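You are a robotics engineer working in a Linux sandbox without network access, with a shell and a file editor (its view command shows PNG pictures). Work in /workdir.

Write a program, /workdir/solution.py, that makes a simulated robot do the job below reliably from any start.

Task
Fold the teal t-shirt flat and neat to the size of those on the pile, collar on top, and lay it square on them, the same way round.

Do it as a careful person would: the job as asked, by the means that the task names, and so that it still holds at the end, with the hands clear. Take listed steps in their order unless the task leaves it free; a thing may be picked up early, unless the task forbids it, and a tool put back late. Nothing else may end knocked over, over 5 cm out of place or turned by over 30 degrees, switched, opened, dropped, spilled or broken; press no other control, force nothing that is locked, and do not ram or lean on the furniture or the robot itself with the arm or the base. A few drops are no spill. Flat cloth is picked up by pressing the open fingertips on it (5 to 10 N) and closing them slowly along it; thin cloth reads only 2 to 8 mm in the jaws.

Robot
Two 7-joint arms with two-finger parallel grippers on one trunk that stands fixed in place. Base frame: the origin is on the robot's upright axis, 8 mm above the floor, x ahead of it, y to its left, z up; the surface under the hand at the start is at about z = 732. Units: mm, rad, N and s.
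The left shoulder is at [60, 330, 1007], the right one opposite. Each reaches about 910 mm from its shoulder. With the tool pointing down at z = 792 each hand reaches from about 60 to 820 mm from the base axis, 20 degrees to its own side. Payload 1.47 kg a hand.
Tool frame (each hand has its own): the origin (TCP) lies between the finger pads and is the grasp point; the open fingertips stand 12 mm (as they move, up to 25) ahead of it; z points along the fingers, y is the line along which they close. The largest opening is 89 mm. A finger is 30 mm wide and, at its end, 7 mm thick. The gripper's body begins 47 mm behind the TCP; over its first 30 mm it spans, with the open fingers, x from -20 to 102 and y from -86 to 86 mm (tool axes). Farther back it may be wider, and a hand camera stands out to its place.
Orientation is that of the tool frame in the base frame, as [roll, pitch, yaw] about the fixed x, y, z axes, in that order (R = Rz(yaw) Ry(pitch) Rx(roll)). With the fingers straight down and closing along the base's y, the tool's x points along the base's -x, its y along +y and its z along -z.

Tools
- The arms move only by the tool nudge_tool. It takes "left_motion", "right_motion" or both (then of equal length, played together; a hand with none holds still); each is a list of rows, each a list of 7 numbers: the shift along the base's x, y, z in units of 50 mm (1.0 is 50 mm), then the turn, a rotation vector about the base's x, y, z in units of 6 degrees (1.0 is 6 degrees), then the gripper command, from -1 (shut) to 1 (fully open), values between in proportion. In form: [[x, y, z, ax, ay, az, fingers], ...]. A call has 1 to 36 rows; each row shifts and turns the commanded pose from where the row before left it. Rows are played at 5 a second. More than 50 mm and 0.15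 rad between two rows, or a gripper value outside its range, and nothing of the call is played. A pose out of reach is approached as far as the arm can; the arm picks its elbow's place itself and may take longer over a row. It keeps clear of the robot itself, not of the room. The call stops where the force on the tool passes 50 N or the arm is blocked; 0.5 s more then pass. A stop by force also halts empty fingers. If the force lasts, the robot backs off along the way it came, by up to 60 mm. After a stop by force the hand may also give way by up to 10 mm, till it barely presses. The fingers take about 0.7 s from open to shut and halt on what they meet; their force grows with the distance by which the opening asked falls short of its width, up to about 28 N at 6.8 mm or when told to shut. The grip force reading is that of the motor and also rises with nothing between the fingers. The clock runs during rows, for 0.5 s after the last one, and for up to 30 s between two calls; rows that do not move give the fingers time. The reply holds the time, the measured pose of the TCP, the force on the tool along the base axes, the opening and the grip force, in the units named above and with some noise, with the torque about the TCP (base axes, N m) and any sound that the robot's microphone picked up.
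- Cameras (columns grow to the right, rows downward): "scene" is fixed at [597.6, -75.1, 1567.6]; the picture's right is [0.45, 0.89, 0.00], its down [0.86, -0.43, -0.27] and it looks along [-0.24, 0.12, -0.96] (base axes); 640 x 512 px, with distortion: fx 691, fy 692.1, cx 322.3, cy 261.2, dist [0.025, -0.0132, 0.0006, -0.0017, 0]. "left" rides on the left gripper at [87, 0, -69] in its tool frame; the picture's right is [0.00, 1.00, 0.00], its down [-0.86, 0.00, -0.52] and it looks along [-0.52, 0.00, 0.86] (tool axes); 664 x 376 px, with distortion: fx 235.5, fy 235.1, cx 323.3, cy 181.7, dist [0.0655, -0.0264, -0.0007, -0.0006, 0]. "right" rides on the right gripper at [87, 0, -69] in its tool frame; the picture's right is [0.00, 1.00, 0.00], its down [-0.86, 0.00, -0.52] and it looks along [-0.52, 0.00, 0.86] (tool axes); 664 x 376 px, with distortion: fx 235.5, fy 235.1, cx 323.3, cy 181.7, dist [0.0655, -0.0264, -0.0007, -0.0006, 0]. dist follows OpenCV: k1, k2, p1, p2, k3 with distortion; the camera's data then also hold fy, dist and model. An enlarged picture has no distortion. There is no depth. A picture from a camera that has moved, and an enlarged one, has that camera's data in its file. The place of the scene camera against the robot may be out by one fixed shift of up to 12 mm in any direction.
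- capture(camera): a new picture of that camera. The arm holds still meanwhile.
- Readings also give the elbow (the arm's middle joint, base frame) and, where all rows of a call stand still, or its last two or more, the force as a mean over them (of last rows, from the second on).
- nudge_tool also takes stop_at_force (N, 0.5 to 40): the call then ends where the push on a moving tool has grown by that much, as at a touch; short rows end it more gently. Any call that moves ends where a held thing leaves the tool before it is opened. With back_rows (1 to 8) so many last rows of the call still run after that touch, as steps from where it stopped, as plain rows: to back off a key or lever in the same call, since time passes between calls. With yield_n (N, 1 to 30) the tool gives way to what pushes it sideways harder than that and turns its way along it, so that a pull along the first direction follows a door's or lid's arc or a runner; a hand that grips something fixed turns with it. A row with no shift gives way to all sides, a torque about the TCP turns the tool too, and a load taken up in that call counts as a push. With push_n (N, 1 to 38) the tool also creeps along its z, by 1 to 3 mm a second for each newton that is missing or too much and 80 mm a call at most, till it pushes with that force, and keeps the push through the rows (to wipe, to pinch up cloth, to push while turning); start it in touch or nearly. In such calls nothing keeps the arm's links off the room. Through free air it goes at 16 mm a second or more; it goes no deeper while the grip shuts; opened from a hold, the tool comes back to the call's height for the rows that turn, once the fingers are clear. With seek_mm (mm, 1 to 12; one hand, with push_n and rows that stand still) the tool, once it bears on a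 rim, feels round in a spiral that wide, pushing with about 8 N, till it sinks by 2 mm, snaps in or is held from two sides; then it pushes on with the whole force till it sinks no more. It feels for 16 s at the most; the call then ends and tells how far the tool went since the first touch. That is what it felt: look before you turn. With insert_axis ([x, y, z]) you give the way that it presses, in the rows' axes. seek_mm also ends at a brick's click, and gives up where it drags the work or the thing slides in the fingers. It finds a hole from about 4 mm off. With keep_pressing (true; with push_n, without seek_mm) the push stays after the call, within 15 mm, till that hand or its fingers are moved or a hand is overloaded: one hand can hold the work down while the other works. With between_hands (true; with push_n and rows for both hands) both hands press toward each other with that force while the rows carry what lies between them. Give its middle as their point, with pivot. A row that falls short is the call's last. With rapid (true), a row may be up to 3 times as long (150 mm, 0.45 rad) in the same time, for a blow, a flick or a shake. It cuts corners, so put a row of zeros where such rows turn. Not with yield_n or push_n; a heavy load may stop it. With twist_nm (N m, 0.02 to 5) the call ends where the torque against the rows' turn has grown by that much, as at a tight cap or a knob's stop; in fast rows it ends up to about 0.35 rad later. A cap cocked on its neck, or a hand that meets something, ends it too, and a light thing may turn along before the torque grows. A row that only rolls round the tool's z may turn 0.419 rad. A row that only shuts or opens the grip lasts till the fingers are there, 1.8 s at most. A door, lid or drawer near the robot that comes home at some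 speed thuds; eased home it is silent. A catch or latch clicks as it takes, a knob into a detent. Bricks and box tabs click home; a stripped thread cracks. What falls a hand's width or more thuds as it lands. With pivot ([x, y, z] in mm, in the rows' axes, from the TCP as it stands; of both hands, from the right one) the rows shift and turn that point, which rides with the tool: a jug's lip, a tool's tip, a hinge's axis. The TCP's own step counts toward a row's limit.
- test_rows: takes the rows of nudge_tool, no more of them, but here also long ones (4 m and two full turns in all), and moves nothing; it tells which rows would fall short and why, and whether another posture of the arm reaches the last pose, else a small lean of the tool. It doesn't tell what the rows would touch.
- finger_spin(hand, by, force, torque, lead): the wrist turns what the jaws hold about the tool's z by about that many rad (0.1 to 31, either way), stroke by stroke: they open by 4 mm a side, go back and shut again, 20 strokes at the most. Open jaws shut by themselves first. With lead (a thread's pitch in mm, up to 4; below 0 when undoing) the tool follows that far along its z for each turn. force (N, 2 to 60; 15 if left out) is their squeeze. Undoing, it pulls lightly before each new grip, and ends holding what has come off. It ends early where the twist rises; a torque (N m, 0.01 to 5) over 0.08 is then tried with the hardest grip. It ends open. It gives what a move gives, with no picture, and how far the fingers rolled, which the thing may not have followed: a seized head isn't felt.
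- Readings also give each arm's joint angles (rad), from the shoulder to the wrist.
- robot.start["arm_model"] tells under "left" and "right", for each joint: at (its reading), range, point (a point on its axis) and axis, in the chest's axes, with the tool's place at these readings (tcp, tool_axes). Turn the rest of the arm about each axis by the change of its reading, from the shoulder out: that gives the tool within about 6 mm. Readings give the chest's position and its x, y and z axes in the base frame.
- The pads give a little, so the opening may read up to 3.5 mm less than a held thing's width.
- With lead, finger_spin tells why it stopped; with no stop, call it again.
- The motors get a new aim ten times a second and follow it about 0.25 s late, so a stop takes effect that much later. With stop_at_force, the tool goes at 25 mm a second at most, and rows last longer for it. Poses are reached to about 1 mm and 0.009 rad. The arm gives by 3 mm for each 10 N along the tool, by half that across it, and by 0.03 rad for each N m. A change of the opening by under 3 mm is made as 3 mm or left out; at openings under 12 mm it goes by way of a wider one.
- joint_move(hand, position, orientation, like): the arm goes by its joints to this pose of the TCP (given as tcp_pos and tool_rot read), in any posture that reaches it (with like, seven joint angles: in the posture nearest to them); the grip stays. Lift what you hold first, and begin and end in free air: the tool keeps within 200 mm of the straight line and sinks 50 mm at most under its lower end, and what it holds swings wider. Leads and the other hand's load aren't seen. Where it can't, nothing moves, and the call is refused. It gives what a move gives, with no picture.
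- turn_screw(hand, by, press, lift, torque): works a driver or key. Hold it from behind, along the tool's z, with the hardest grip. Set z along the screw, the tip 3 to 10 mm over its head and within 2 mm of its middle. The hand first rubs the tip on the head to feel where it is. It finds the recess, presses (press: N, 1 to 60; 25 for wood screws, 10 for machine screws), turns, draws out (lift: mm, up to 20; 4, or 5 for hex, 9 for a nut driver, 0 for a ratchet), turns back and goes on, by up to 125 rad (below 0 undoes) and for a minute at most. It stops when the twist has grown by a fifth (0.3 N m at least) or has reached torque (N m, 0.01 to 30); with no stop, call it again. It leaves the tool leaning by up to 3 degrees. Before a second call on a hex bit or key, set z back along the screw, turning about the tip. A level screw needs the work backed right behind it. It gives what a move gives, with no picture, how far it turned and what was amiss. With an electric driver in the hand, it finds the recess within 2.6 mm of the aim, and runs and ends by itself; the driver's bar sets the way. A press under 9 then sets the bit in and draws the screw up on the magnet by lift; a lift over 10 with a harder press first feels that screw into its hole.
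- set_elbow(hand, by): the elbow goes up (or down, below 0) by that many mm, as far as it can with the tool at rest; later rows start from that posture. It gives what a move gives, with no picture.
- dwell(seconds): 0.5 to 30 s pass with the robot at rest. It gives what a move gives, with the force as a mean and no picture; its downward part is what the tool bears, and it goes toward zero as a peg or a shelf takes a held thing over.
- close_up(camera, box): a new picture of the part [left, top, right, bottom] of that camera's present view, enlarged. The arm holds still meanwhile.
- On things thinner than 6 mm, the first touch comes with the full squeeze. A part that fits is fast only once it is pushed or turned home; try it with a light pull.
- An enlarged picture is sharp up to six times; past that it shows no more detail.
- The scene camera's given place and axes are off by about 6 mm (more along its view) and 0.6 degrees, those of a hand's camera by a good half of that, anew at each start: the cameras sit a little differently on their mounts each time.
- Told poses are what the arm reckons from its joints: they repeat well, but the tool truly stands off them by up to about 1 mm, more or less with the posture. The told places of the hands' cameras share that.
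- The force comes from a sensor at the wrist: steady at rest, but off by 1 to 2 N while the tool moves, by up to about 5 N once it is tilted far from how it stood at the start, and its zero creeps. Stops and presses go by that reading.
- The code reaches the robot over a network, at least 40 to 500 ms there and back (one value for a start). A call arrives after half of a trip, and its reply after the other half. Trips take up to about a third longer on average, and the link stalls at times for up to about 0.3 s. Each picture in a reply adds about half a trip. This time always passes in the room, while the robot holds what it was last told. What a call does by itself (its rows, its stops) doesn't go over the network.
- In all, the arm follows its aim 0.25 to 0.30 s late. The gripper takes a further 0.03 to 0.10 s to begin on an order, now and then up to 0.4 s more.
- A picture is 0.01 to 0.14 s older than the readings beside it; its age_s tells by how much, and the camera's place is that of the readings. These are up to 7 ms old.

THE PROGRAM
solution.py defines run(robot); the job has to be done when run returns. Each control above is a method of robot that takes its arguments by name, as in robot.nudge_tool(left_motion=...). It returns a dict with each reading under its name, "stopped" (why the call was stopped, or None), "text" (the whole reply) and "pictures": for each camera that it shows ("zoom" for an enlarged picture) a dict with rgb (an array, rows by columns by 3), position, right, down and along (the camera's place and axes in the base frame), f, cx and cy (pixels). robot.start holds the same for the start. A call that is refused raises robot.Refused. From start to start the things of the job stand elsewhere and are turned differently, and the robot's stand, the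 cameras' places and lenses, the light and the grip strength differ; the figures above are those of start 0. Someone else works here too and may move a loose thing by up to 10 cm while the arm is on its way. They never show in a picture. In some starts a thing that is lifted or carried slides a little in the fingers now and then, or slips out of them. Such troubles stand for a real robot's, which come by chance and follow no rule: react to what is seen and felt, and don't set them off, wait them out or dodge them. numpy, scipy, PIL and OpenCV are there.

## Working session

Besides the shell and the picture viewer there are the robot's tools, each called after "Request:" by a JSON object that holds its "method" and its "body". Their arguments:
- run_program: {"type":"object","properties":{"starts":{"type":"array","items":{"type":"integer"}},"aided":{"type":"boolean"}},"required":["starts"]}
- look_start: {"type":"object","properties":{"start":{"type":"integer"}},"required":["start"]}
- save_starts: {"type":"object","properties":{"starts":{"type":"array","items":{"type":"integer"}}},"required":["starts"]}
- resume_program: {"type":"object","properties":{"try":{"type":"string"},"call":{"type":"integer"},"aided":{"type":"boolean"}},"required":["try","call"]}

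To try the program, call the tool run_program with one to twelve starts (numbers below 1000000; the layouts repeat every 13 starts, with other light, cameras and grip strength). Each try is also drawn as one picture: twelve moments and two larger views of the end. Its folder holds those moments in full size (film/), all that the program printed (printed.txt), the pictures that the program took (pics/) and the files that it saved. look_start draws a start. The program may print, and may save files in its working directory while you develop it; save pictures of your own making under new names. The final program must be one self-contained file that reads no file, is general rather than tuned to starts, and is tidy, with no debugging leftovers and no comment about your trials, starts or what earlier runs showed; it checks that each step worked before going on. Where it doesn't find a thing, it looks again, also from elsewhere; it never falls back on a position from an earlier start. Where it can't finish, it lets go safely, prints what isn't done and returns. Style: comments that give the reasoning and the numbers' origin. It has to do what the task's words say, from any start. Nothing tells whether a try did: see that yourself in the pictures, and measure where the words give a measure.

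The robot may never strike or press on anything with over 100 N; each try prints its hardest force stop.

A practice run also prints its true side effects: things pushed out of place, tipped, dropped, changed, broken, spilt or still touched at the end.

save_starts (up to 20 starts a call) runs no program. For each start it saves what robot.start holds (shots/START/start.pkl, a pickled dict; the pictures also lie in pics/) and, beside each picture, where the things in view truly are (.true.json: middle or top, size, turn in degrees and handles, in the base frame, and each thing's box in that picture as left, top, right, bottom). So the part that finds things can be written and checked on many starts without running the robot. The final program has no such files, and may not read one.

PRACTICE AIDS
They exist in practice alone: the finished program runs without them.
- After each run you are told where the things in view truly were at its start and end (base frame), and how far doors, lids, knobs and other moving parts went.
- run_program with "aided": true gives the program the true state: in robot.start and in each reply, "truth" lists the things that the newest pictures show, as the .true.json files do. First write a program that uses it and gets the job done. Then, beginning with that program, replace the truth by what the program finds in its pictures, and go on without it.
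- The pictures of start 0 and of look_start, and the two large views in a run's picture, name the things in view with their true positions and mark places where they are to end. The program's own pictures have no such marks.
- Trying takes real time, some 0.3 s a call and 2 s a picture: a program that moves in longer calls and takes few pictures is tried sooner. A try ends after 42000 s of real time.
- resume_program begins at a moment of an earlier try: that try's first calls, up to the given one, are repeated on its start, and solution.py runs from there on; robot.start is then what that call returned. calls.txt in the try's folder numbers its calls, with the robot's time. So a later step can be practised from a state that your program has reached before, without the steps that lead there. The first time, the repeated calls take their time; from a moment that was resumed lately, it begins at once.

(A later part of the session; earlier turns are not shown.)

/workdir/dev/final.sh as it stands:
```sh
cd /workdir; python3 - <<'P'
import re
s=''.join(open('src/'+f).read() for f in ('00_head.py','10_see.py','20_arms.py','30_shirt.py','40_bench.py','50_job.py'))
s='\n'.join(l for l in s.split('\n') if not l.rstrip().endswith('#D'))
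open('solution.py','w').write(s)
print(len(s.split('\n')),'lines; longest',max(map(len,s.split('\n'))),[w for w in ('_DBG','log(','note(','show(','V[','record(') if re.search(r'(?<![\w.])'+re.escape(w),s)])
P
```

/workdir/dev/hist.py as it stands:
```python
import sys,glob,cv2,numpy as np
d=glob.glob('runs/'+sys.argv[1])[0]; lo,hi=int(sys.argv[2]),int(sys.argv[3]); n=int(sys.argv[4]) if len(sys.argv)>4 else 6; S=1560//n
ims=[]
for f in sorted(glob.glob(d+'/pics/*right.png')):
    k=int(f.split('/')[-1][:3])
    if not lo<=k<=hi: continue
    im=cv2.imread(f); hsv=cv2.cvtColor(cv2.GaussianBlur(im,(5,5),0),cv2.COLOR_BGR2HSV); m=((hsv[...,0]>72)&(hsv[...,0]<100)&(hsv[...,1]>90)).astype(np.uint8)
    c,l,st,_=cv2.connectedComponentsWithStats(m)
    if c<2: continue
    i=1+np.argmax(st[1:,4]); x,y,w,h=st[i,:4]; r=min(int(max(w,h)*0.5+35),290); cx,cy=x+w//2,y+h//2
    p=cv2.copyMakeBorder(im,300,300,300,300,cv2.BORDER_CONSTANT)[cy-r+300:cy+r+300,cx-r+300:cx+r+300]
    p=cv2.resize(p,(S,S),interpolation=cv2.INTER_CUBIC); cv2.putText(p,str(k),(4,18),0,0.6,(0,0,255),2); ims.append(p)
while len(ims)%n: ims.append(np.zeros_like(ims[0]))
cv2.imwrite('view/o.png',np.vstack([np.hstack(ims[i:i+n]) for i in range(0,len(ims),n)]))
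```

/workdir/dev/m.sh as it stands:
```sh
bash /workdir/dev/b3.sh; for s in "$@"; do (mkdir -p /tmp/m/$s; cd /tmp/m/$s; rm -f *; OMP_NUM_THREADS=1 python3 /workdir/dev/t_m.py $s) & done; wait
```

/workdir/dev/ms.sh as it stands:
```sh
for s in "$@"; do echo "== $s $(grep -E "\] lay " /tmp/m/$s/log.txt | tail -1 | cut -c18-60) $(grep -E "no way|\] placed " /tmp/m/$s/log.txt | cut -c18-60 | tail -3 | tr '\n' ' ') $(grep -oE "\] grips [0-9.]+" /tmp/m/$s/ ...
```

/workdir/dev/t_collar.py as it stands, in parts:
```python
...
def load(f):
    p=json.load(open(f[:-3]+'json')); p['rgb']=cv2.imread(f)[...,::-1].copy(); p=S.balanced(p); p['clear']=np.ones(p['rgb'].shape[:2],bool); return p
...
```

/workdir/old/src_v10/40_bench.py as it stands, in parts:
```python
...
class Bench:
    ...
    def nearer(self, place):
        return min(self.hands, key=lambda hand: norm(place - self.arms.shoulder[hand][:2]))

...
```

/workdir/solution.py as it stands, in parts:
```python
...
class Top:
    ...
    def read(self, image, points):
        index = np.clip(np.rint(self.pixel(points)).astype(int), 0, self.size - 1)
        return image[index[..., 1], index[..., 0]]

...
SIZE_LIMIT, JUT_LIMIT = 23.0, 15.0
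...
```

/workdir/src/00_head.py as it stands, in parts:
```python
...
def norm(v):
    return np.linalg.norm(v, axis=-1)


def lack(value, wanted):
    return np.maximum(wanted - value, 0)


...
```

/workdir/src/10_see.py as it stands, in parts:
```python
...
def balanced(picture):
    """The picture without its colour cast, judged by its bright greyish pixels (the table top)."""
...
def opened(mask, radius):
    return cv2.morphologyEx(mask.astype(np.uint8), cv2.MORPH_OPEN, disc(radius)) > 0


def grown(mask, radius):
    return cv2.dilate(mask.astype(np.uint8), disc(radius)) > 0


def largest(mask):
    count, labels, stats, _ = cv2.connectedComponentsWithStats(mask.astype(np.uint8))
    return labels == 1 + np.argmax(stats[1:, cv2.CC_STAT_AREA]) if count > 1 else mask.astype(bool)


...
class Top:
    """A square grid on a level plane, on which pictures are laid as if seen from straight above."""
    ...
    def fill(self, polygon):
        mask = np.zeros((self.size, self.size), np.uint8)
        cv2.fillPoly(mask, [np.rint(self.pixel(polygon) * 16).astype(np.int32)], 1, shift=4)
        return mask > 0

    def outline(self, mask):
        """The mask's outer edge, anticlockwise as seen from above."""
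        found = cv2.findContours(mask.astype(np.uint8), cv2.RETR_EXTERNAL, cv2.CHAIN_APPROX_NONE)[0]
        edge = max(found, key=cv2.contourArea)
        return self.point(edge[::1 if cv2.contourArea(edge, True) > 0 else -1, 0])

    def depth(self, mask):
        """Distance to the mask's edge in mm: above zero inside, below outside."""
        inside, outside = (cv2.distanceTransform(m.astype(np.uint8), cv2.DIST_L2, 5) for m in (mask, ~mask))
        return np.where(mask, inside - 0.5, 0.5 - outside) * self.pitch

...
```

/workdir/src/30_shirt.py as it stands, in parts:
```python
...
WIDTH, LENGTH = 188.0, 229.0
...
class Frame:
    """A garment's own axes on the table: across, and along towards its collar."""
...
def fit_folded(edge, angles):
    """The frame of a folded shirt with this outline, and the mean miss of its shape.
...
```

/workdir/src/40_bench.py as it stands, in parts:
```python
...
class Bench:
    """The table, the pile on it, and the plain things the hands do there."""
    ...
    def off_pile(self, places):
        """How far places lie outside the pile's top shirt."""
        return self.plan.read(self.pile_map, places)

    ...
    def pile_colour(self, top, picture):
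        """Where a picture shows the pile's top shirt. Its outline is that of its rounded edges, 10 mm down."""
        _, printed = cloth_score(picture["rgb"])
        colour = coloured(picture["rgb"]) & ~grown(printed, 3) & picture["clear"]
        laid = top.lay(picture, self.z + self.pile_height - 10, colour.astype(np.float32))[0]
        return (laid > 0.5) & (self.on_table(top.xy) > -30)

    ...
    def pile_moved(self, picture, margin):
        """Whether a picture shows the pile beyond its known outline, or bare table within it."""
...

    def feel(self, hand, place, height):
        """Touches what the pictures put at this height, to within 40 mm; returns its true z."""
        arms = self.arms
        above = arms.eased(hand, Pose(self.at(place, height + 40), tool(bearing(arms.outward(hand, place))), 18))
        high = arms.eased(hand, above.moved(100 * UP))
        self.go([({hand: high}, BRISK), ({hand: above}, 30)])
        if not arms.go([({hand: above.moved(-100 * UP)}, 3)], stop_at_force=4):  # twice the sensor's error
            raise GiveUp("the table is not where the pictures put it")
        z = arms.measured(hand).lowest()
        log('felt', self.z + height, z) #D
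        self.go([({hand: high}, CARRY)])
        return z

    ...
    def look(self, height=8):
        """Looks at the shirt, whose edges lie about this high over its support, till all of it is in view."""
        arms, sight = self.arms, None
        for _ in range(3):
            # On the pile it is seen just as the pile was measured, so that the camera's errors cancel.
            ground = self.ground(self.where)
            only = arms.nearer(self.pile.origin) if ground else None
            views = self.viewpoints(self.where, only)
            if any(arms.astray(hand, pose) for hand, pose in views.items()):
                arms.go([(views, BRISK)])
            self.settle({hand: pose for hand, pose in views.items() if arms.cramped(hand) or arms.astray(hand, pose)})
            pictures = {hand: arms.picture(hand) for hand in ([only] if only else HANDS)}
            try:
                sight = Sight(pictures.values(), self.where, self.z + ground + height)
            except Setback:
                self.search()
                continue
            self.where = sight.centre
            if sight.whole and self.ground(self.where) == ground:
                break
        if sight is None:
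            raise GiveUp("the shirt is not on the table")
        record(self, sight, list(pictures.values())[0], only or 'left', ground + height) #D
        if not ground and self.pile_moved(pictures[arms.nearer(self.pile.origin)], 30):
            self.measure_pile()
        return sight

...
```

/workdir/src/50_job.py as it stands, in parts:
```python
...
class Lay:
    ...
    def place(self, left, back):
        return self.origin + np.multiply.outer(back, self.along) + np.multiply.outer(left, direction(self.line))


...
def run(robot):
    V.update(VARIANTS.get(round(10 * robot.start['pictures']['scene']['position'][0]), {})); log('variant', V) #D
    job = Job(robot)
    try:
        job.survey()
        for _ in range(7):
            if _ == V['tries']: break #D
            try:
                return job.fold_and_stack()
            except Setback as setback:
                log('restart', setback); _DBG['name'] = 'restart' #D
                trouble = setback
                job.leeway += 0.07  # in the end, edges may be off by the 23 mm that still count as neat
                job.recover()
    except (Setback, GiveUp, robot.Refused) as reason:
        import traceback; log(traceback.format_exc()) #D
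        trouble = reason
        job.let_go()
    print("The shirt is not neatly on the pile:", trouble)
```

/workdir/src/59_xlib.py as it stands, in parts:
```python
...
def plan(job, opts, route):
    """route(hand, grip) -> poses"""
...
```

```bash
cd /workdir && python3 - <<'P'
def sub(f, a, b):
    s = open('src/'+f).read()
    assert s.count(a) == 1, (f, a, s.count(a))
    open('src/'+f, 'w').write(s.replace(a, b))
sub('50_job.py', '        for _ in range(7):\n', '        for _ in range(9):\n')
sub('50_job.py', 'tries=7', 'tries=9')
sub('50_job.py', '''                job.leeway += 0.07  # in the end, edges may be off by the 23 mm that still count as neat
''', '''                # In the end, edges may be off by as much as still counts as neat.
                job.leeway = min(job.leeway + 0.07, SIZE_LIMIT / (JUT_LIMIT + 1))
''')
P
(timeout 550 bash dev/m.sh 0 10; bash dev/ms.sh 0 10) 2>&1 | tail -8 | cut -c1-300; bash dev/final.sh; python3 dev/lint.py; rm -rf old/src_v16; cp -r src old/src_v16; cp solution.py old/final_v16.py; diff old/final_v13.py solution.py
```

```text
1847 solution.py
== 0  lay [732, 89] 90.0 [-1.  0.] 295.16 ] placed [-96, -119] [96, 114] 0.95 ] placed [-96, -118] [96, 113] 0.96  0.85 1.55 1.36 1.28 1.01 2.82 0.78 
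== 10  lay [777, -58] 90.0 [-1.  0.] 295.15  no way [24, 48] 0 0  placed [-103, -119] [89, 113] 0.96 ] placed [-103, -119] [89, 113] 0.96  1.4 1.86 2.04 1.25 2.0 3.66 0.31 
1739 lines; longest 120 []
323a324,327
>     def astray(self, hand, pose):
>         """Whether a hand is so far from a pose that its camera would show something else."""
>         return norm(self.aim[hand].point - pose.point) > 50
> 
676a681,688
>     def shows_collar(self, packet):
>         """Whether a folded shirt's outline has the collar's two tips, and the notch between them, in its middle."""
>         own = packet.own(self.edge)
>         tips = np.array([max(own[side * own[:, 0] > 0], key=lambda point: point[1]) for side in (-1, 1)])
>         depth = tips[:, 1].min() - self.reach(packet, (0, 1), -12, 12)
>         # A rumpled collar has lost both a tenth of its width and most of its notch's 13 mm.
>         return abs(tips[:, 0].mean()) < SIZE_LIMIT and (np.ptp(tips[:, 0]) > 0.9 * 2 * NECK[0] or depth > 5)
> 
903c915
<             if any(norm(arms.aim[hand].point - pose.point) > 50 for hand, pose in views.items()):
---
>             if any(arms.astray(hand, pose) for hand, pose in views.items()):
905c917
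<             self.settle({hand: pose for hand, pose in views.items() if arms.cramped(hand)})
---
>             self.settle({hand: pose for hand, pose in views.items() if arms.cramped(hand) or arms.astray(hand, pose)})
1101c1113
<     def release(self, poses, outwards, stroke, opening=26, levelled=True):
---
>     def release(self, poses, outwards, stroke, opening=26, levelled=True, lifts=(0, 0)):
1104c1116
<         The jaws then come level and open wider, so that no cloth goes up with them."""
---
>         Meanwhile each hand rises by its lift. The jaws then come level and open wider, so that no cloth goes up."""
1106c1118
<         for (hand, pose), outward in zip(poses.items(), outwards):
---
>         for (hand, pose), outward, lift in zip(poses.items(), outwards, lifts):
1109,1110c1121,1123
<             for leg, way, rot, jaws, rise in ((ajar, 0, pose.rot, opening, 0), (off, stroke, pose.rot, 44, 0),
<                                               (clear, stroke + 12, level, 60, 14)):
---
>             for leg, way, rot, jaws, rise in ((ajar, 0, pose.rot, opening, 0.375 * lift),
>                                               (off, stroke, pose.rot, 44, lift),
>                                               (clear, stroke + 12, level, 60, lift + 14)):
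1422c1435
<     def fold(self, spots, route, way, stroke, attempt):
---
>     def fold(self, spots, route, way, stroke, attempt, lifts=(0, 0)):
1426,1428c1439,1441
<         path = self.release(steps[-1], [way] * 2, stroke)
<         room = self.arms.hands_clear(path) and self.arms.can(path)  # under the other arm a hand has to stay tipped
<         self.go(self.release(steps[-1], [way] * 2, stroke, levelled=room))
---
>         release = partial(self.release, steps[-1], [way] * 2, stroke, lifts=lifts)
>         # Under the other arm a hand has to stay tipped.
>         self.go(release(levelled=self.arms.hands_clear(release()) and self.arms.can(release())))
1465c1478,1479
<             if side * shirt.own(edge)[0] < landing(v)[0] + (18 if doubled and v == cuff else 30):
---
>             # The first side may stay a little wide, since the second makes up for it.
>             if side * shirt.own(edge)[0] < landing(v)[0] + (18 if second or doubled else 30):
1489c1503,1504
<                 return self.fold([spot(v) for v in marks], route, -out, 15, attempt)
---
>                 # A low stroke flattens the sleeve, but at the hem it would drag the lower layer along.
>                 return self.fold([spot(v) for v in marks], route, -out, 15, attempt, [8 * (v == hem) for v in marks])
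1540c1555
<         most_miss, most_creased = np.multiply((4.4, 300) if finished else (5.6, 1200), self.leeway)
---
>         most_miss, most_creased = np.multiply((4.4, 300) if finished else (5.6, 1200), (self.leeway, self.leeway ** 2))
1542a1558,1559
>         if finished and not sight.shows_collar(packet):
>             raise Setback("the collar does not lie smooth and in the middle")
1616c1633
<         # (way still to go, height over the pile): held this high, the cloth slides over the edge without pushing it.
---
>         # (way still to go, height over the pile): held this high, the cloth slides easily over the edge.
1620,1621c1637,1639
<             # The pinch shoves the shirt back by about 22 mm, and its heavy fold swings out by 7.
<             u, v = packet.own(grip.place) + (22 * side, 7)
---
>             # The pinch shoves the shirt back by about 22 mm on the table, and by 12 on the rougher pile.
>             # Its heavy fold swings out by 7.
>             u, v = packet.own(grip.place) + ((12 if self.ground(grip.place) else 22) * side, 7)
1628a1647,1649
>         if not self.ground(sight.centre):
>             # Hidden under the cloth, the pile's top shirt comes along by about 14 mm, and the one below it does not.
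>             self.pile = Frame(self.pile.place((7 * side, 0)), self.pile.angle)
1706c1727
<         for _ in range(5):
---
>         for _ in range(9):
1711c1732,1733
<                 job.leeway += 0.1
---
>                 # In the end, edges may be off by as much as still counts as neat.
>                 job.leeway = min(job.leeway + 0.07, SIZE_LIMIT / (JUT_LIMIT + 1))
```

Request:
{"method": "run_program", "body": {"starts": [260,261,262,263,264,265,266,267,268,269,270,271], "aided": false}}

```text
start 260: the program ran to its end; ended at 203 s after 85 calls; force stops 0; side effects: none; picture: runs/055_start260/film.png
truly, at the start (base frame, mm): teal t-shirt middle [540.0, 31.0, 761.0], its own corners (two of the hem, then the upper outer ends) [[553.0, 16.0, 737.0], [552.0, 83.0, 737.0], [550.0, 125.0, 741.0], [562.0, -66.0, 736.0]], the middle of its top edge [597.0, 131.0, 737.0], 24% lying open; folded orange t-shirt middle [463.0, -245.0, 767.0], turned -102.0 degrees; folded white t-shirt middle [472.0, -248.0, 745.0], turned -104.0 degrees
truly, at the end (base frame, mm): teal t-shirt middle [450.0, -240.0, 788.0], its own corners (two of the hem, then the upper outer ends) [[539.0, -208.0, 783.0], [506.0, -295.0, 784.0], [467.0, -221.0, 784.0], [459.0, -263.0, 788.0]], the middle of its top edge [565.0, -259.0, 779.0], 29% lying open; folded orange t-shirt middle [463.0, -245.0, 767.0], turned -102.0 degrees; folded white t-shirt middle [472.0, -248.0, 745.0], turned -104.0 degrees

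start 261: the program ran to its end; ended at 203 s after 85 calls; force stops 0; side effects: none; picture: runs/055_start261/film.png
truly, at the start (base frame, mm): teal t-shirt middle [583.0, -67.0, 773.0], its own corners (two of the hem, then the upper outer ends) [[602.0, -67.0, 748.0], [549.0, -26.0, 748.0], [516.0, 0.0, 752.0], [671.0, -112.0, 748.0]], the middle of its top edge [541.0, 40.0, 748.0], 24% lying open; folded orange t-shirt middle [546.0, -301.0, 778.0], turned -60.0 degrees; folded white t-shirt middle [552.0, -295.0, 757.0], turned -62.0 degrees
truly, at the end (base frame, mm): teal t-shirt middle [531.0, -306.0, 800.0], its own corners (two of the hem, then the upper outer ends) [[573.0, -237.0, 793.0], [597.0, -286.0, 796.0], [518.0, -256.0, 797.0], [581.0, -313.0, 803.0]], the middle of its top edge [636.0, -243.0, 790.0], 29% lying open; folded orange t-shirt middle [546.0, -301.0, 778.0], turned -60.0 degrees; folded white t-shirt middle [552.0, -295.0, 757.0], turned -62.0 degrees

start 262: the program ran to its end; ended at 391 s after 158 calls; force stops 0; side effects: none; picture: runs/055_start262/film.png
truly, at the start (base frame, mm): teal t-shirt middle [606.0, -69.0, 770.0], its own corners (two of the hem, then the upper outer ends) [[625.0, -68.0, 746.0], [572.0, -27.0, 746.0], [538.0, -2.0, 750.0], [695.0, -112.0, 746.0]], the middle of its top edge [563.0, 38.0, 746.0], 24% lying open; folded orange t-shirt middle [506.0, -448.0, 776.0], turned -109.0 degrees; folded white t-shirt middle [516.0, -447.0, 755.0], turned -111.0 degrees
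truly, at the end (base frame, mm): teal t-shirt middle [494.0, -451.0, 797.0], its own corners (two of the hem, then the upper outer ends) [[566.0, -448.0, 798.0], [543.0, -512.0, 795.0], [519.0, -416.0, 795.0], [533.0, -462.0, 796.0]], the middle of its top edge [607.0, -495.0, 788.0], 31% lying open; folded orange t-shirt middle [506.0, -448.0, 776.0], turned -109.0 degrees; folded white t-shirt middle [516.0, -447.0, 755.0], turned -111.0 degrees

start 263: the program ran to its end; ended at 276 s after 106 calls; force stops 0; side effects: none; picture: runs/055_start263/film.png
truly, at the start (base frame, mm): teal t-shirt middle [528.0, -8.0, 759.0], its own corners (two of the hem, then the upper outer ends) [[546.0, -14.0, 734.0], [511.0, 43.0, 734.0], [488.0, 78.0, 738.0], [596.0, -79.0, 734.0]], the middle of its top edge [524.0, 107.0, 735.0], 24% lying open; folded orange t-shirt middle [596.0, -344.0, 764.0], turned -98.0 degrees; folded white t-shirt middle [606.0, -348.0, 743.0], turned -101.0 degrees
truly, at the end (base frame, mm): teal t-shirt middle [586.0, -347.0, 785.0], its own corners (two of the hem, then the upper outer ends) [[665.0, -332.0, 781.0], [657.0, -386.0, 782.0], [586.0, -334.0, 780.0], [621.0, -391.0, 789.0]], the middle of its top edge [705.0, -368.0, 776.0], 29% lying open; folded orange t-shirt middle [596.0, -344.0, 764.0], turned -98.0 degrees; folded white t-shirt middle [606.0, -348.0, 743.0], turned -101.0 degrees

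start 264: the program ran to its end; ended at 240 s after 86 calls; force stops 0; side effects: none; picture: runs/055_start264/film.png
truly, at the start (base frame, mm): teal t-shirt middle [581.0, 59.0, 768.0], its own corners (two of the hem, then the upper outer ends) [[600.0, 58.0, 744.0], [549.0, 102.0, 744.0], [517.0, 129.0, 748.0], [667.0, 10.0, 743.0]], the middle of its top edge [544.0, 168.0, 744.0], 24% lying open; folded orange t-shirt middle [639.0, -298.0, 774.0], turned -101.0 degrees; folded white t-shirt middle [648.0, -296.0, 752.0], turned -104.0 degrees
truly, at the end (base frame, mm): teal t-shirt middle [630.0, -295.0, 795.0], its own corners (two of the hem, then the upper outer ends) [[710.0, -263.0, 793.0], [692.0, -331.0, 791.0], [639.0, -302.0, 789.0], [653.0, -334.0, 796.0]], the middle of its top edge [748.0, -315.0, 786.0], 30% lying open; folded orange t-shirt middle [639.0, -298.0, 774.0], turned -101.0 degrees; folded white t-shirt middle [648.0, -296.0, 752.0], turned -104.0 degrees

start 265: the program ran to its end; ended at 237 s after 94 calls; force stops 0; side effects: none; picture: runs/055_start265/film.png
truly, at the start (base frame, mm): teal t-shirt middle [573.0, -106.0, 766.0], its own corners (two of the hem, then the upper outer ends) [[589.0, -116.0, 742.0], [568.0, -53.0, 742.0], [554.0, -13.0, 746.0], [622.0, -192.0, 742.0]], the middle of its top edge [597.0, 6.0, 742.0], 24% lying open; folded orange t-shirt middle [534.0, -350.0, 772.0], turned -83.0 degrees; folded white t-shirt middle [545.0, -343.0, 751.0], turned -85.0 degrees
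truly, at the end (base frame, mm): teal t-shirt middle [531.0, -353.0, 794.0], its own corners (two of the hem, then the upper outer ends) [[623.0, -302.0, 790.0], [610.0, -385.0, 790.0], [524.0, -339.0, 789.0], [533.0, -374.0, 794.0]], the middle of its top edge [645.0, -339.0, 784.0], 28% lying open; folded orange t-shirt middle [534.0, -350.0, 772.0], turned -83.0 degrees; folded white t-shirt middle [545.0, -343.0, 751.0], turned -85.0 degrees

start 266: the program ran to its end; ended at 212 s after 86 calls; force stops 0; side effects: none; picture: runs/055_start266/film.png
truly, at the start (base frame, mm): teal t-shirt middle [510.0, -10.0, 775.0], its own corners (two of the hem, then the upper outer ends) [[528.0, -14.0, 750.0], [487.0, 38.0, 750.0], [460.0, 71.0, 754.0], [585.0, -74.0, 750.0]], the middle of its top edge [494.0, 104.0, 750.0], 24% lying open; folded orange t-shirt middle [471.0, -217.0, 780.0], turned -106.0 degrees; folded white t-shirt middle [480.0, -214.0, 759.0], turned -108.0 degrees
truly, at the end (base frame, mm): teal t-shirt middle [466.0, -213.0, 801.0], its own corners (two of the hem, then the upper outer ends) [[561.0, -197.0, 800.0], [537.0, -261.0, 801.0], [488.0, -178.0, 800.0], [486.0, -236.0, 799.0]], the middle of its top edge [578.0, -245.0, 792.0], 28% lying open; folded orange t-shirt middle [471.0, -217.0, 780.0], turned -106.0 degrees; folded white t-shirt middle [480.0, -214.0, 759.0], turned -108.0 degrees

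start 267: the program ran to its end; ended at 369 s after 156 calls; force stops 0; side effects: none; picture: runs/055_start267/film.png
truly, at the start (base frame, mm): teal t-shirt middle [517.0, -64.0, 770.0], its own corners (two of the hem, then the upper outer ends) [[534.0, -74.0, 746.0], [510.0, -11.0, 746.0], [495.0, 28.0, 750.0], [570.0, -148.0, 746.0]], the middle of its top edge [537.0, 49.0, 746.0], 24% lying open; folded orange t-shirt middle [613.0, -346.0, 776.0], turned -68.0 degrees; folded white t-shirt middle [621.0, -339.0, 755.0], turned -70.0 degrees
truly, at the end (base frame, mm): teal t-shirt middle [600.0, -359.0, 799.0], its own corners (two of the hem, then the upper outer ends) [[659.0, -292.0, 794.0], [678.0, -333.0, 798.0], [566.0, -356.0, 791.0], [649.0, -375.0, 800.0]], the middle of its top edge [712.0, -320.0, 788.0], 28% lying open; folded orange t-shirt middle [613.0, -346.0, 776.0], turned -68.0 degrees; folded white t-shirt middle [621.0, -339.0, 755.0], turned -70.0 degrees

start 268: the program ran to its end; ended at 316 s after 127 calls; force stops 0; side effects: none; picture: runs/055_start268/film.png
truly, at the start (base frame, mm): teal t-shirt middle [640.0, 20.0, 771.0], its own corners (two of the hem, then the upper outer ends) [[655.0, 9.0, 746.0], [638.0, 73.0, 747.0], [626.0, 114.0, 751.0], [684.0, -69.0, 746.0]], the middle of its top edge [670.0, 131.0, 747.0], 24% lying open
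truly, at the end (base frame, mm): teal t-shirt middle [699.0, -274.0, 797.0], its own corners (two of the hem, then the upper outer ends) [[749.0, -201.0, 795.0], [776.0, -272.0, 797.0], [692.0, -257.0, 792.0], [705.0, -274.0, 806.0]], the middle of its top edge [819.0, -253.0, 788.0], 29% lying open; folded orange t-shirt middle [716.0, -289.0, 776.0], turned -74.0 degrees; folded white t-shirt middle [723.0, -266.0, 755.0], turned -75.0 degrees

start 269: the program ran to its end; ended at 218 s after 89 calls; force stops 0; side effects: none; picture: runs/055_start269/film.png
truly, at the start (base frame, mm): teal t-shirt middle [586.0, 18.0, 756.0], its own corners (two of the hem, then the upper outer ends) [[605.0, 16.0, 732.0], [557.0, 63.0, 732.0], [527.0, 92.0, 736.0], [669.0, -36.0, 732.0]], the middle of its top edge [556.0, 129.0, 732.0], 24% lying open; folded orange t-shirt middle [541.0, -379.0, 762.0], turned -70.0 degrees; folded white t-shirt middle [549.0, -371.0, 741.0], turned -73.0 degrees
truly, at the end (base frame, mm): teal t-shirt middle [527.0, -387.0, 783.0], its own corners (two of the hem, then the upper outer ends) [[592.0, -327.0, 777.0], [606.0, -399.0, 779.0], [543.0, -384.0, 777.0], [560.0, -397.0, 792.0]], the middle of its top edge [640.0, -344.0, 774.0], 29% lying open; folded orange t-shirt middle [541.0, -379.0, 762.0], turned -70.0 degrees; folded white t-shirt middle [549.0, -371.0, 741.0], turned -73.0 degrees

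start 270: the program ran to its end; ended at 3224 s after 1344 calls; force stops 0; side effects: none; picture: runs/055_start270/film.png
truly, at the start (base frame, mm): teal t-shirt middle [677.0, -442.0, 774.0], its own corners (two of the hem, then the upper outer ends) [[681.0, -461.0, 750.0], [712.0, -402.0, 750.0], [732.0, -364.0, 754.0], [649.0, -537.0, 750.0]], the middle of its top edge [775.0, -382.0, 750.0], 24% lying open; folded orange t-shirt middle [450.0, -646.0, 780.0], turned -142.0 degrees; folded white t-shirt middle [459.0, -652.0, 759.0], turned -144.0 degrees
truly, at the end (base frame, mm): teal t-shirt middle [660.0, -318.0, 757.0], its own corners (two of the hem, then the upper outer ends) [[534.0, -523.0, 758.0], [479.0, -444.0, 769.0], [656.0, -179.0, 763.0], [720.0, -247.0, 766.0]], the middle of its top edge [811.0, -196.0, 751.0], 52% lying open
The shirt is not neatly on the pile: the hands cannot fold the side in as it lies

start 271: the program ran to its end; ended at 304 s after 133 calls; force stops 0; side effects: none; picture: runs/055_start271/film.png
truly, at the start (base frame, mm): teal t-shirt middle [516.0, 141.0, 766.0], its own corners (two of the hem, then the upper outer ends) [[535.0, 140.0, 742.0], [486.0, 186.0, 742.0], [455.0, 214.0, 746.0], [599.0, 89.0, 741.0]], the middle of its top edge [484.0, 252.0, 742.0], 24% lying open; folded orange t-shirt middle [533.0, -142.0, 772.0], turned -79.0 degrees; folded white t-shirt middle [544.0, -131.0, 751.0], turned -81.0 degrees
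truly, at the end (base frame, mm): teal t-shirt middle [520.0, -145.0, 793.0], its own corners (two of the hem, then the upper outer ends) [[579.0, -75.0, 790.0], [591.0, -143.0, 790.0], [577.0, -147.0, 795.0], [535.0, -158.0, 799.0]], the middle of its top edge [637.0, -127.0, 785.0], 30% lying open; folded orange t-shirt middle [533.0, -142.0, 772.0], turned -79.0 degrees; folded white t-shirt middle [544.0, -131.0, 751.0], turned -81.0 degrees
```

```bash
cd /workdir; python3 dev/meas.py 055_260:463,-245,767,-102 055_261:546,-301,778,-60 055_262:506,-448,776,-109 055_263:596,-344,764,-98 055_264:639,-298,774,-101 055_265:534,-350,772,-83 055_266:471,-217,780,-106 055_267:613,-346,776,-68 055_268:716,-289,776,-74 055_269:541,-379,762,-70 055_271:533,-142,772,-79; cat runs/055_*/printed.txt; cut -d' ' -f4- runs/055_*/calls.txt | sort | uniq -c | sort -rn | head
```

```text
055_260 size [185. 237.] (pile 189x229) beyond edges [-2.  2.  2.  8.] turn 2.9 miss 2.5
055_261 size [184. 238.] (pile 189x229) beyond edges [-1.  1.  6. 12.] turn 4.2 miss 3.6
055_262 size [198. 238.] (pile 189x229) beyond edges [ 9. -4.  2. 13.] turn 0.6 miss 2.6
055_263 size [196. 233.] (pile 189x229) beyond edges [11.  7. -1. -3.] turn 1.6 miss 2.3
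055_264 size [197. 238.] (pile 189x229) beyond edges [3. 8. 7. 3.] turn 2.4 miss 2.1
055_265 size [194. 227.] (pile 189x229) beyond edges [  3.  10.   2. -13.] turn 0.3 miss 2.2
055_266 size [194. 227.] (pile 189x229) beyond edges [-4.  2. 11. -4.] turn 1.4 miss 1.9
055_267 size [191. 236.] (pile 189x229) beyond edges [11. -2. -8.  8.] turn 1.2 miss 3.8
055_268 size [199. 244.] (pile 189x229) beyond edges [-8. 12. 23.  8.] turn 3.7 miss 3.6
055_269 size [196. 240.] (pile 189x229) beyond edges [3. 3. 4. 8.] turn 0.6 miss 2.5
055_271 size [204. 243.] (pile 189x229) beyond edges [11.  3.  5. 11.] turn 0.9 miss 2.4
The shirt is not neatly on the pile: the hands cannot fold the side in as it lies
   1436 nudge_tool
    619 capture
    360 test_rows
    134 joint_move
```

View /workdir/view/o.png

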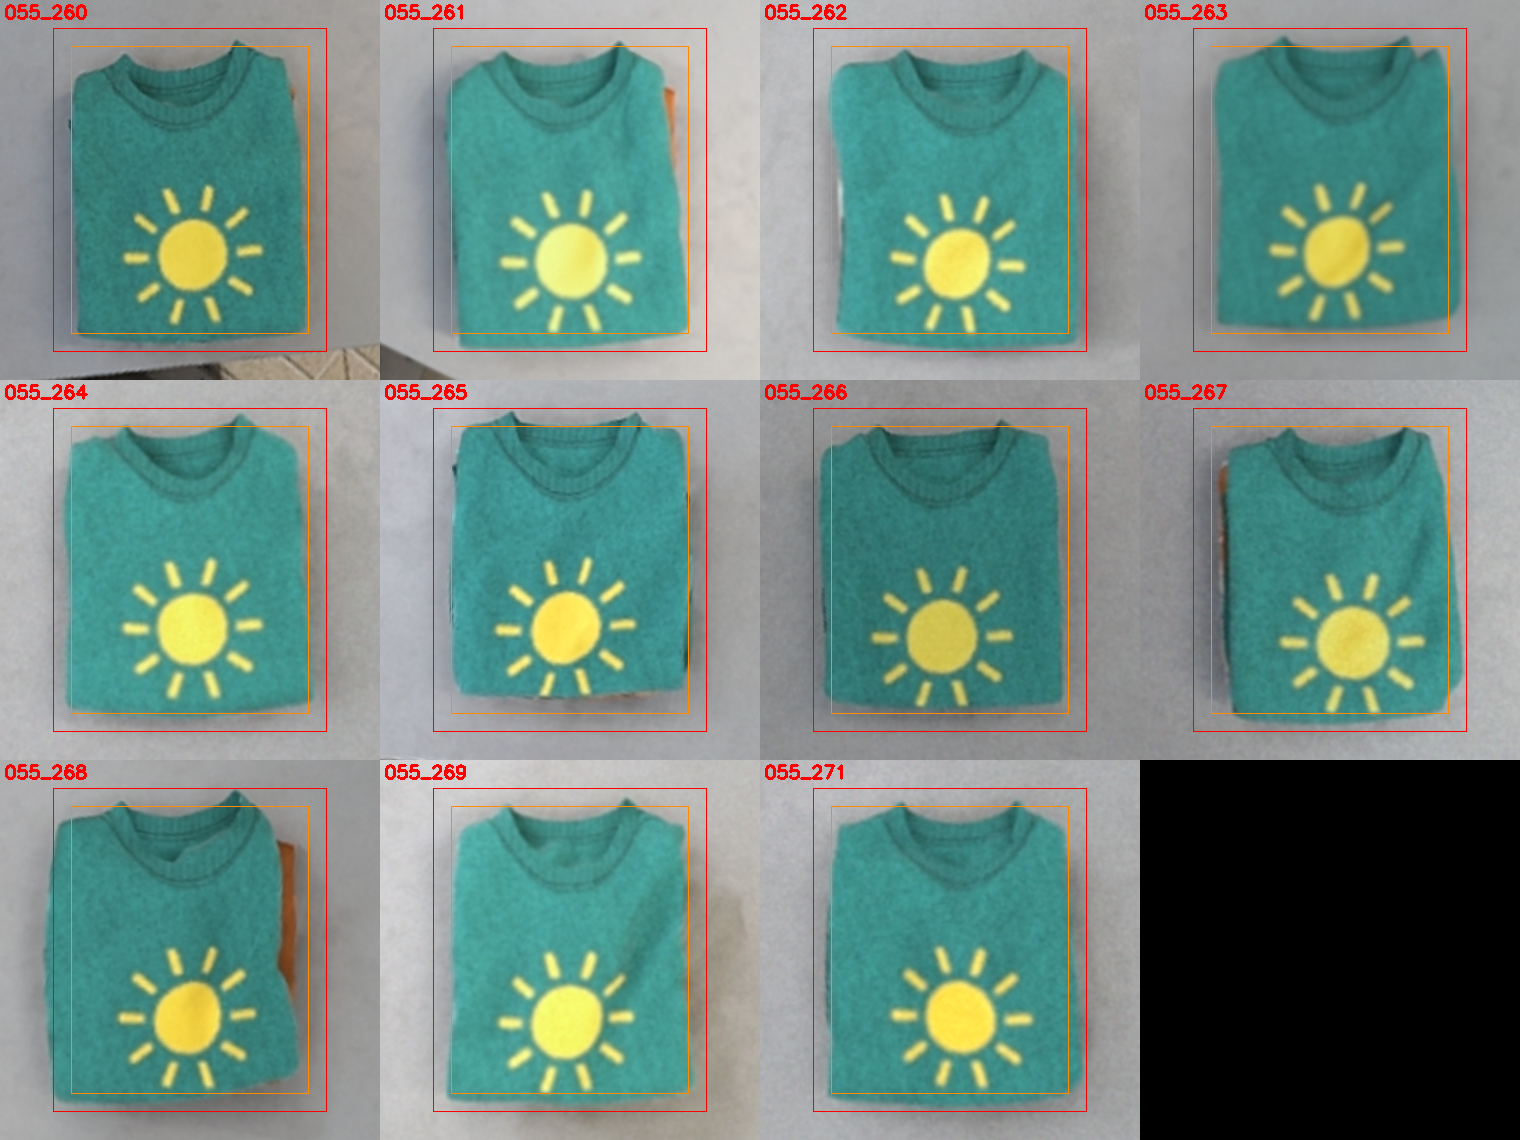

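```bash
cd /workdir && python3 dev/hist.py 055_start268 60 900 6; awk '{printf "%s%s ", ($4=="capture"?"|"$1:""), ($4=="test_rows"?"t":($4=="nudge_tool"?"N":($4=="joint_move"?"J":"")))}' runs/055_start268/calls.txt | sed 's/t /t/g; s/N /N/g; s/J /J/g'; echo; tail -42 runs/055_start268/calls.txt | tr '\n' ';'
```

```text
JJ|3 |4 NNNN|9 NNNN|14 |15 tNNNNNNJ|24 |25 tNNNNNN|33 |34 tNNNNJ|41 |42 tNNNN|48 |49 tNNNNNN|57 |58 tNNNN|64 |65 tNNtN|71 |72 tNNtNJJ|80 |81 tNNN|86 |87 tNNNNN|94 NJ|97 |98 tNN|102 NNN|106 tNN|110 NNN|114 tNNNNNJ|122 NNNN|127 
86 210.9 s capture;87 211.1 s capture;88 211.3 s test_rows;89 214.6 s nudge_tool;90 216.8 s nudge_tool;91 224.8 s nudge_tool;92 227.1 s nudge_tool;93 228.6 s nudge_tool;94 228.7 s capture;95 230.3 s nudge_tool;96 233.9 s joint_move;97 234.0 s capture;98 234.2 s capture;99 234.8 s test_rows;100 238.7 s nudge_tool;101 243.3 s nudge_tool;102 243.4 s capture;103 246.5 s nudge_tool;104 250.6 s nudge_tool;105 253.3 s nudge_tool;106 253.4 s capture;107 253.7 s test_rows;108 258.2 s nudge_tool;109 261.9 s nudge_tool;110 262.0 s capture;111 265.1 s nudge_tool;112 269.1 s nudge_tool;113 272.0 s nudge_tool;114 272.1 s capture;115 272.5 s test_rows;116 276.9 s nudge_tool;117 280.5 s nudge_tool;118 283.6 s nudge_tool;119 287.9 s nudge_tool;120 290.1 s nudge_tool;121 295.2 s joint_move;122 295.3 s capture;123 304.0 s nudge_tool;124 311.9 s nudge_tool;125 314.7 s nudge_tool;126 316.2 s nudge_tool;127 316.3 s capture;
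```

View /workdir/view/o.png

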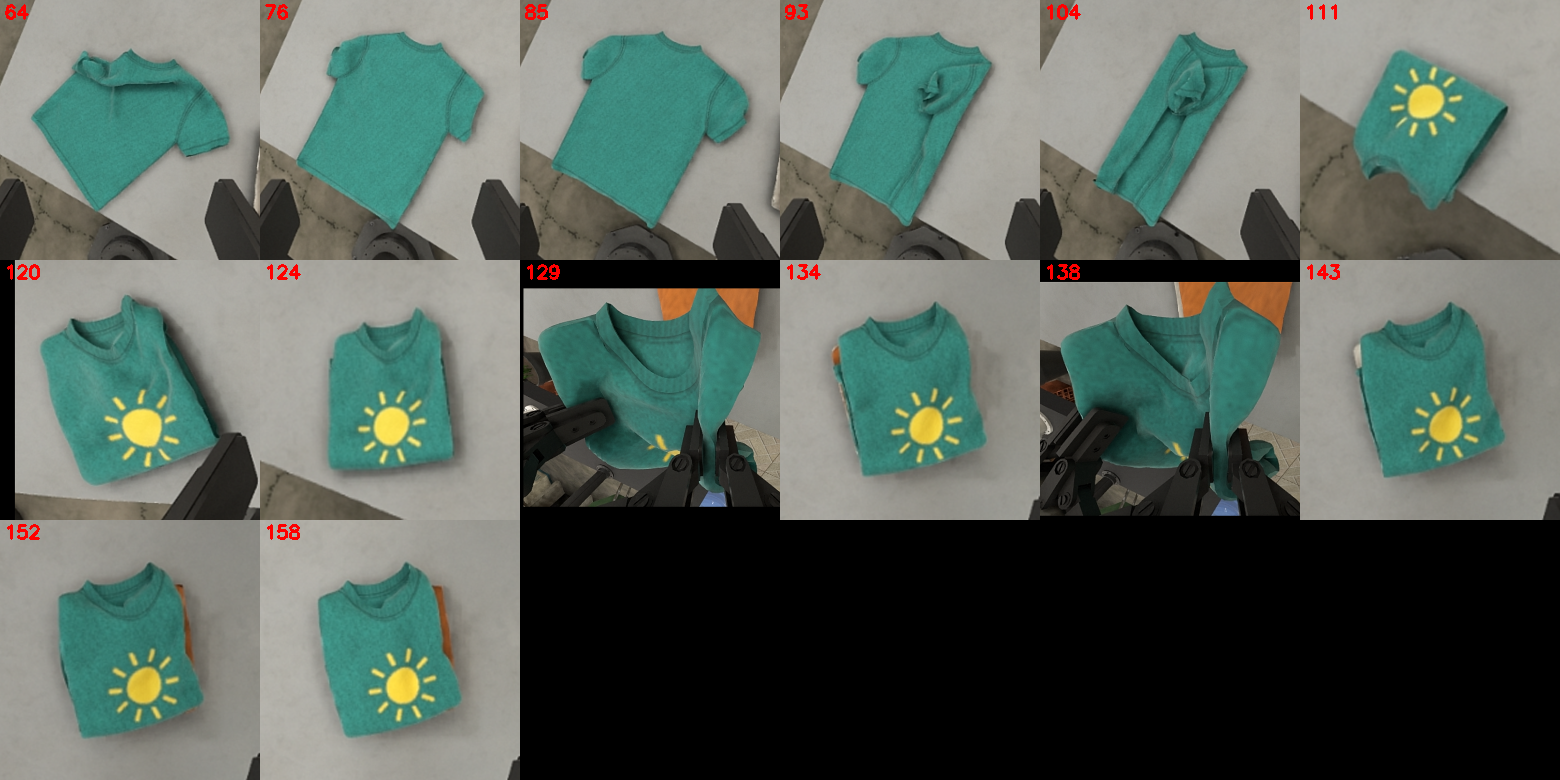

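```bash
cd /workdir && sed -i "s/for f in sorted(glob.glob(d+'\/pics\/\*right.png')):/for f in sorted(glob.glob(d+'\/pics\/*right.png'),key=lambda f:int(f.split('\/')[-1].split('_')[0])):/; s/k=int(f.split('\/')\[-1\]\[:3\])/k=int(f.split('\/')[-1].split('_')[0])/" dev/hist.py; python3 dev/hist.py 055_start270 1 2000 13; python3 - <<'P'
def sub(f, a, b):
    s = open('src/'+f).read()
    assert s.count(a) == 1, (f, a, s.count(a))
    open('src/'+f, 'w').write(s.replace(a, b))
sub('40_bench.py', '''    def feel(self, hand, place, height):''', '''    def follow_pile(self, picture):
        """Shifts the covered pile's frame by as much as its top shirt, which slides easily, shows beyond it."""
        top, half = Top(self.pile.origin, 200, 2.0), np.array([WIDTH, LENGTH]) / 2
        colour = opened(self.pile_colour(top, picture), 1)
        own = self.pile.own(top.xy[ndimage.binary_propagation(colour & (self.off_pile(top.xy) < 20), mask=colour)])
        beyond = [lack(half, np.max(side * own, 0, initial=0)) for side in (1, -1)]
        log('follow', beyond) #D
        self.pile = Frame(self.pile.place(beyond[0] - beyond[1]), self.pile.angle)

    def feel(self, hand, place, height):''')
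sub('40_bench.py', '''        if not ground and self.pile_moved(pictures[arms.nearer(self.pile.origin)], 30):
''', '''        if ground:
            self.follow_pile(pictures[only])
        elif self.pile_moved(pictures[arms.nearer(self.pile.origin)], 30):
''')
P
bash dev/final.sh; cat > dev/t_fp.py <<'P'
import sys,glob,json,cv2,numpy as np
sys.path.insert(0,'.'); import solution as S
T={'055':{260:767,261:778,262:776,263:764,264:774,265:772,266:780,267:776,268:776,269:762,271:772},
   '054':{248:770,250:771,251:766,252:777,253:766,254:766,255:777,256:773,257:765,258:770,259:773}}
for r,v in T.items():
  for s,z in v.items():
    b=S.Bench.__new__(S.Bench); b.z=z-32; b.pile_height=42; b.pile=None; out=[]
    for f in sorted(glob.glob(f'runs/{r}_start{s}/pics/*right.png'),key=lambda f:int(f.split('/')[-1].split('_')[0]))[1:]:
        p=json.load(open(f[:-3]+'json')); pos=np.array(p['position']); h=pos[2]-b.z
        low=abs(h-380)<12; on=b.pile is not None and h>440 and S.norm(pos[:2]-b.pile.origin)<75
        if not (low or on): continue
        p['rgb']=cv2.imread(f)[...,::-1].copy(); p=S.balanced(p); p['clear']=np.ones(p['rgb'].shape[:2],bool)
        if low:
            b.plan=S.Top(pos[:2],900,5.); b.table_map=np.full((b.plan.size,)*2,99.)
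            top=S.Top(pos[:2],320,2.); m=b.pile_colour(top,p); m&=S.grown(S.largest(S.opened(m,12)),12); e=top.outline(m)
            b.pile,miss=S.fit_folded(e,np.radians(cv2.minAreaRect(np.float32(e))[2]+np.arange(0,360,90))); b.pile_map=-b.plan.depth(b.plan.fill(b.pile.place(S.FOLDED)))
        else:
            old=b.pile; b.follow_pile(p); out.append((f.split('/')[-1][:3],old.own(b.pile.origin).round().tolist()))
    print(r,s,out)
P
python3 dev/t_fp.py
```

```text
1749 lines; longest 120 []
055 260 [('093', [-1.0, 0.0]), ('102', [0.0, 0.0]), ('109', [0.0, 0.0])]
055 261 [('019', [0.0, 0.0]), ('101', [0.0, 0.0]), ('108', [0.0, 0.0])]
055 262 [('186', [0.0, 0.0]), ('192', [0.0, 0.0])]
055 263 [('129', [0.0, 0.0]), ('135', [0.0, 0.0])]
055 264 [('105', [0.0, 0.0]), ('112', [0.0, 0.0])]
055 265 [('019', [0.0, 0.0]), ('115', [0.0, 0.0]), ('121', [0.0, 0.0])]
055 266 [('019', [0.0, 0.0]), ('105', [0.0, 0.0]), ('111', [0.0, 0.0])]
055 267 [('184', [0.0, 0.0]), ('190', [0.0, 0.0])]
055 268 [('134', [0.0, 0.0]), ('143', [0.0, 0.0]), ('152', [18.0, -0.0]), ('158', [0.0, 0.0])]
055 269 [('107', [0.0, 0.0]), ('114', [0.0, 0.0])]
055 271 [('157', [0.0, 0.0]), ('163', [0.0, 0.0])]
054 248 [('019', [1.0, 0.0]), ('190', [0.0, 0.0]), ('196', [0.0, 0.0])]
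054 250 [('115', [0.0, 0.0]), ('121', [0.0, 0.0])]
054 251 [('246', [0.0, 0.0]), ('252', [0.0, 0.0])]
054 252 [('019', [0.0, 0.0]), ('261', [0.0, 0.0]), ('266', [0.0, 0.0])]
054 253 [('019', [0.0, 0.0]), ('145', [0.0, 0.0]), ('151', [0.0, 0.0])]
054 254 [('111', [0.0, 0.0]), ('117', [0.0, 0.0])]
054 255 [('113', [0.0, 0.0]), ('122', [0.0, 0.0]), ('129', [0.0, 0.0]), ('286', [0.0, 0.0]), ('291', [0.0, 0.0])]
054 256 [('109', [0.0, 0.0]), ('116', [0.0, 0.0]), ('122', [0.0, 0.0]), ('554', [0.0, 0.0]), ('560', [0.0, 0.0])]
054 257 [('105', [0.0, 0.0]), ('112', [0.0, 0.0]), ('473', [0.0, 0.0]), ('480', [0.0, 0.0]), ('670', [0.0, 0.0]), ('676', [0.0, 0.0]), ('682', [0.0, 0.0]), ('778', [0.0, 0.0]), ('784', [0.0, 0.0])]
054 258 [('107', [0.0, 0.0]), ('114', [0.0, 0.0])]
054 259 [('115', [0.0, 0.0]), ('121', [0.0, 0.0]), ('128', [0.0, 0.0]), ('235', [0.0, 0.0]), ('241', [0.0, 0.0])]
```

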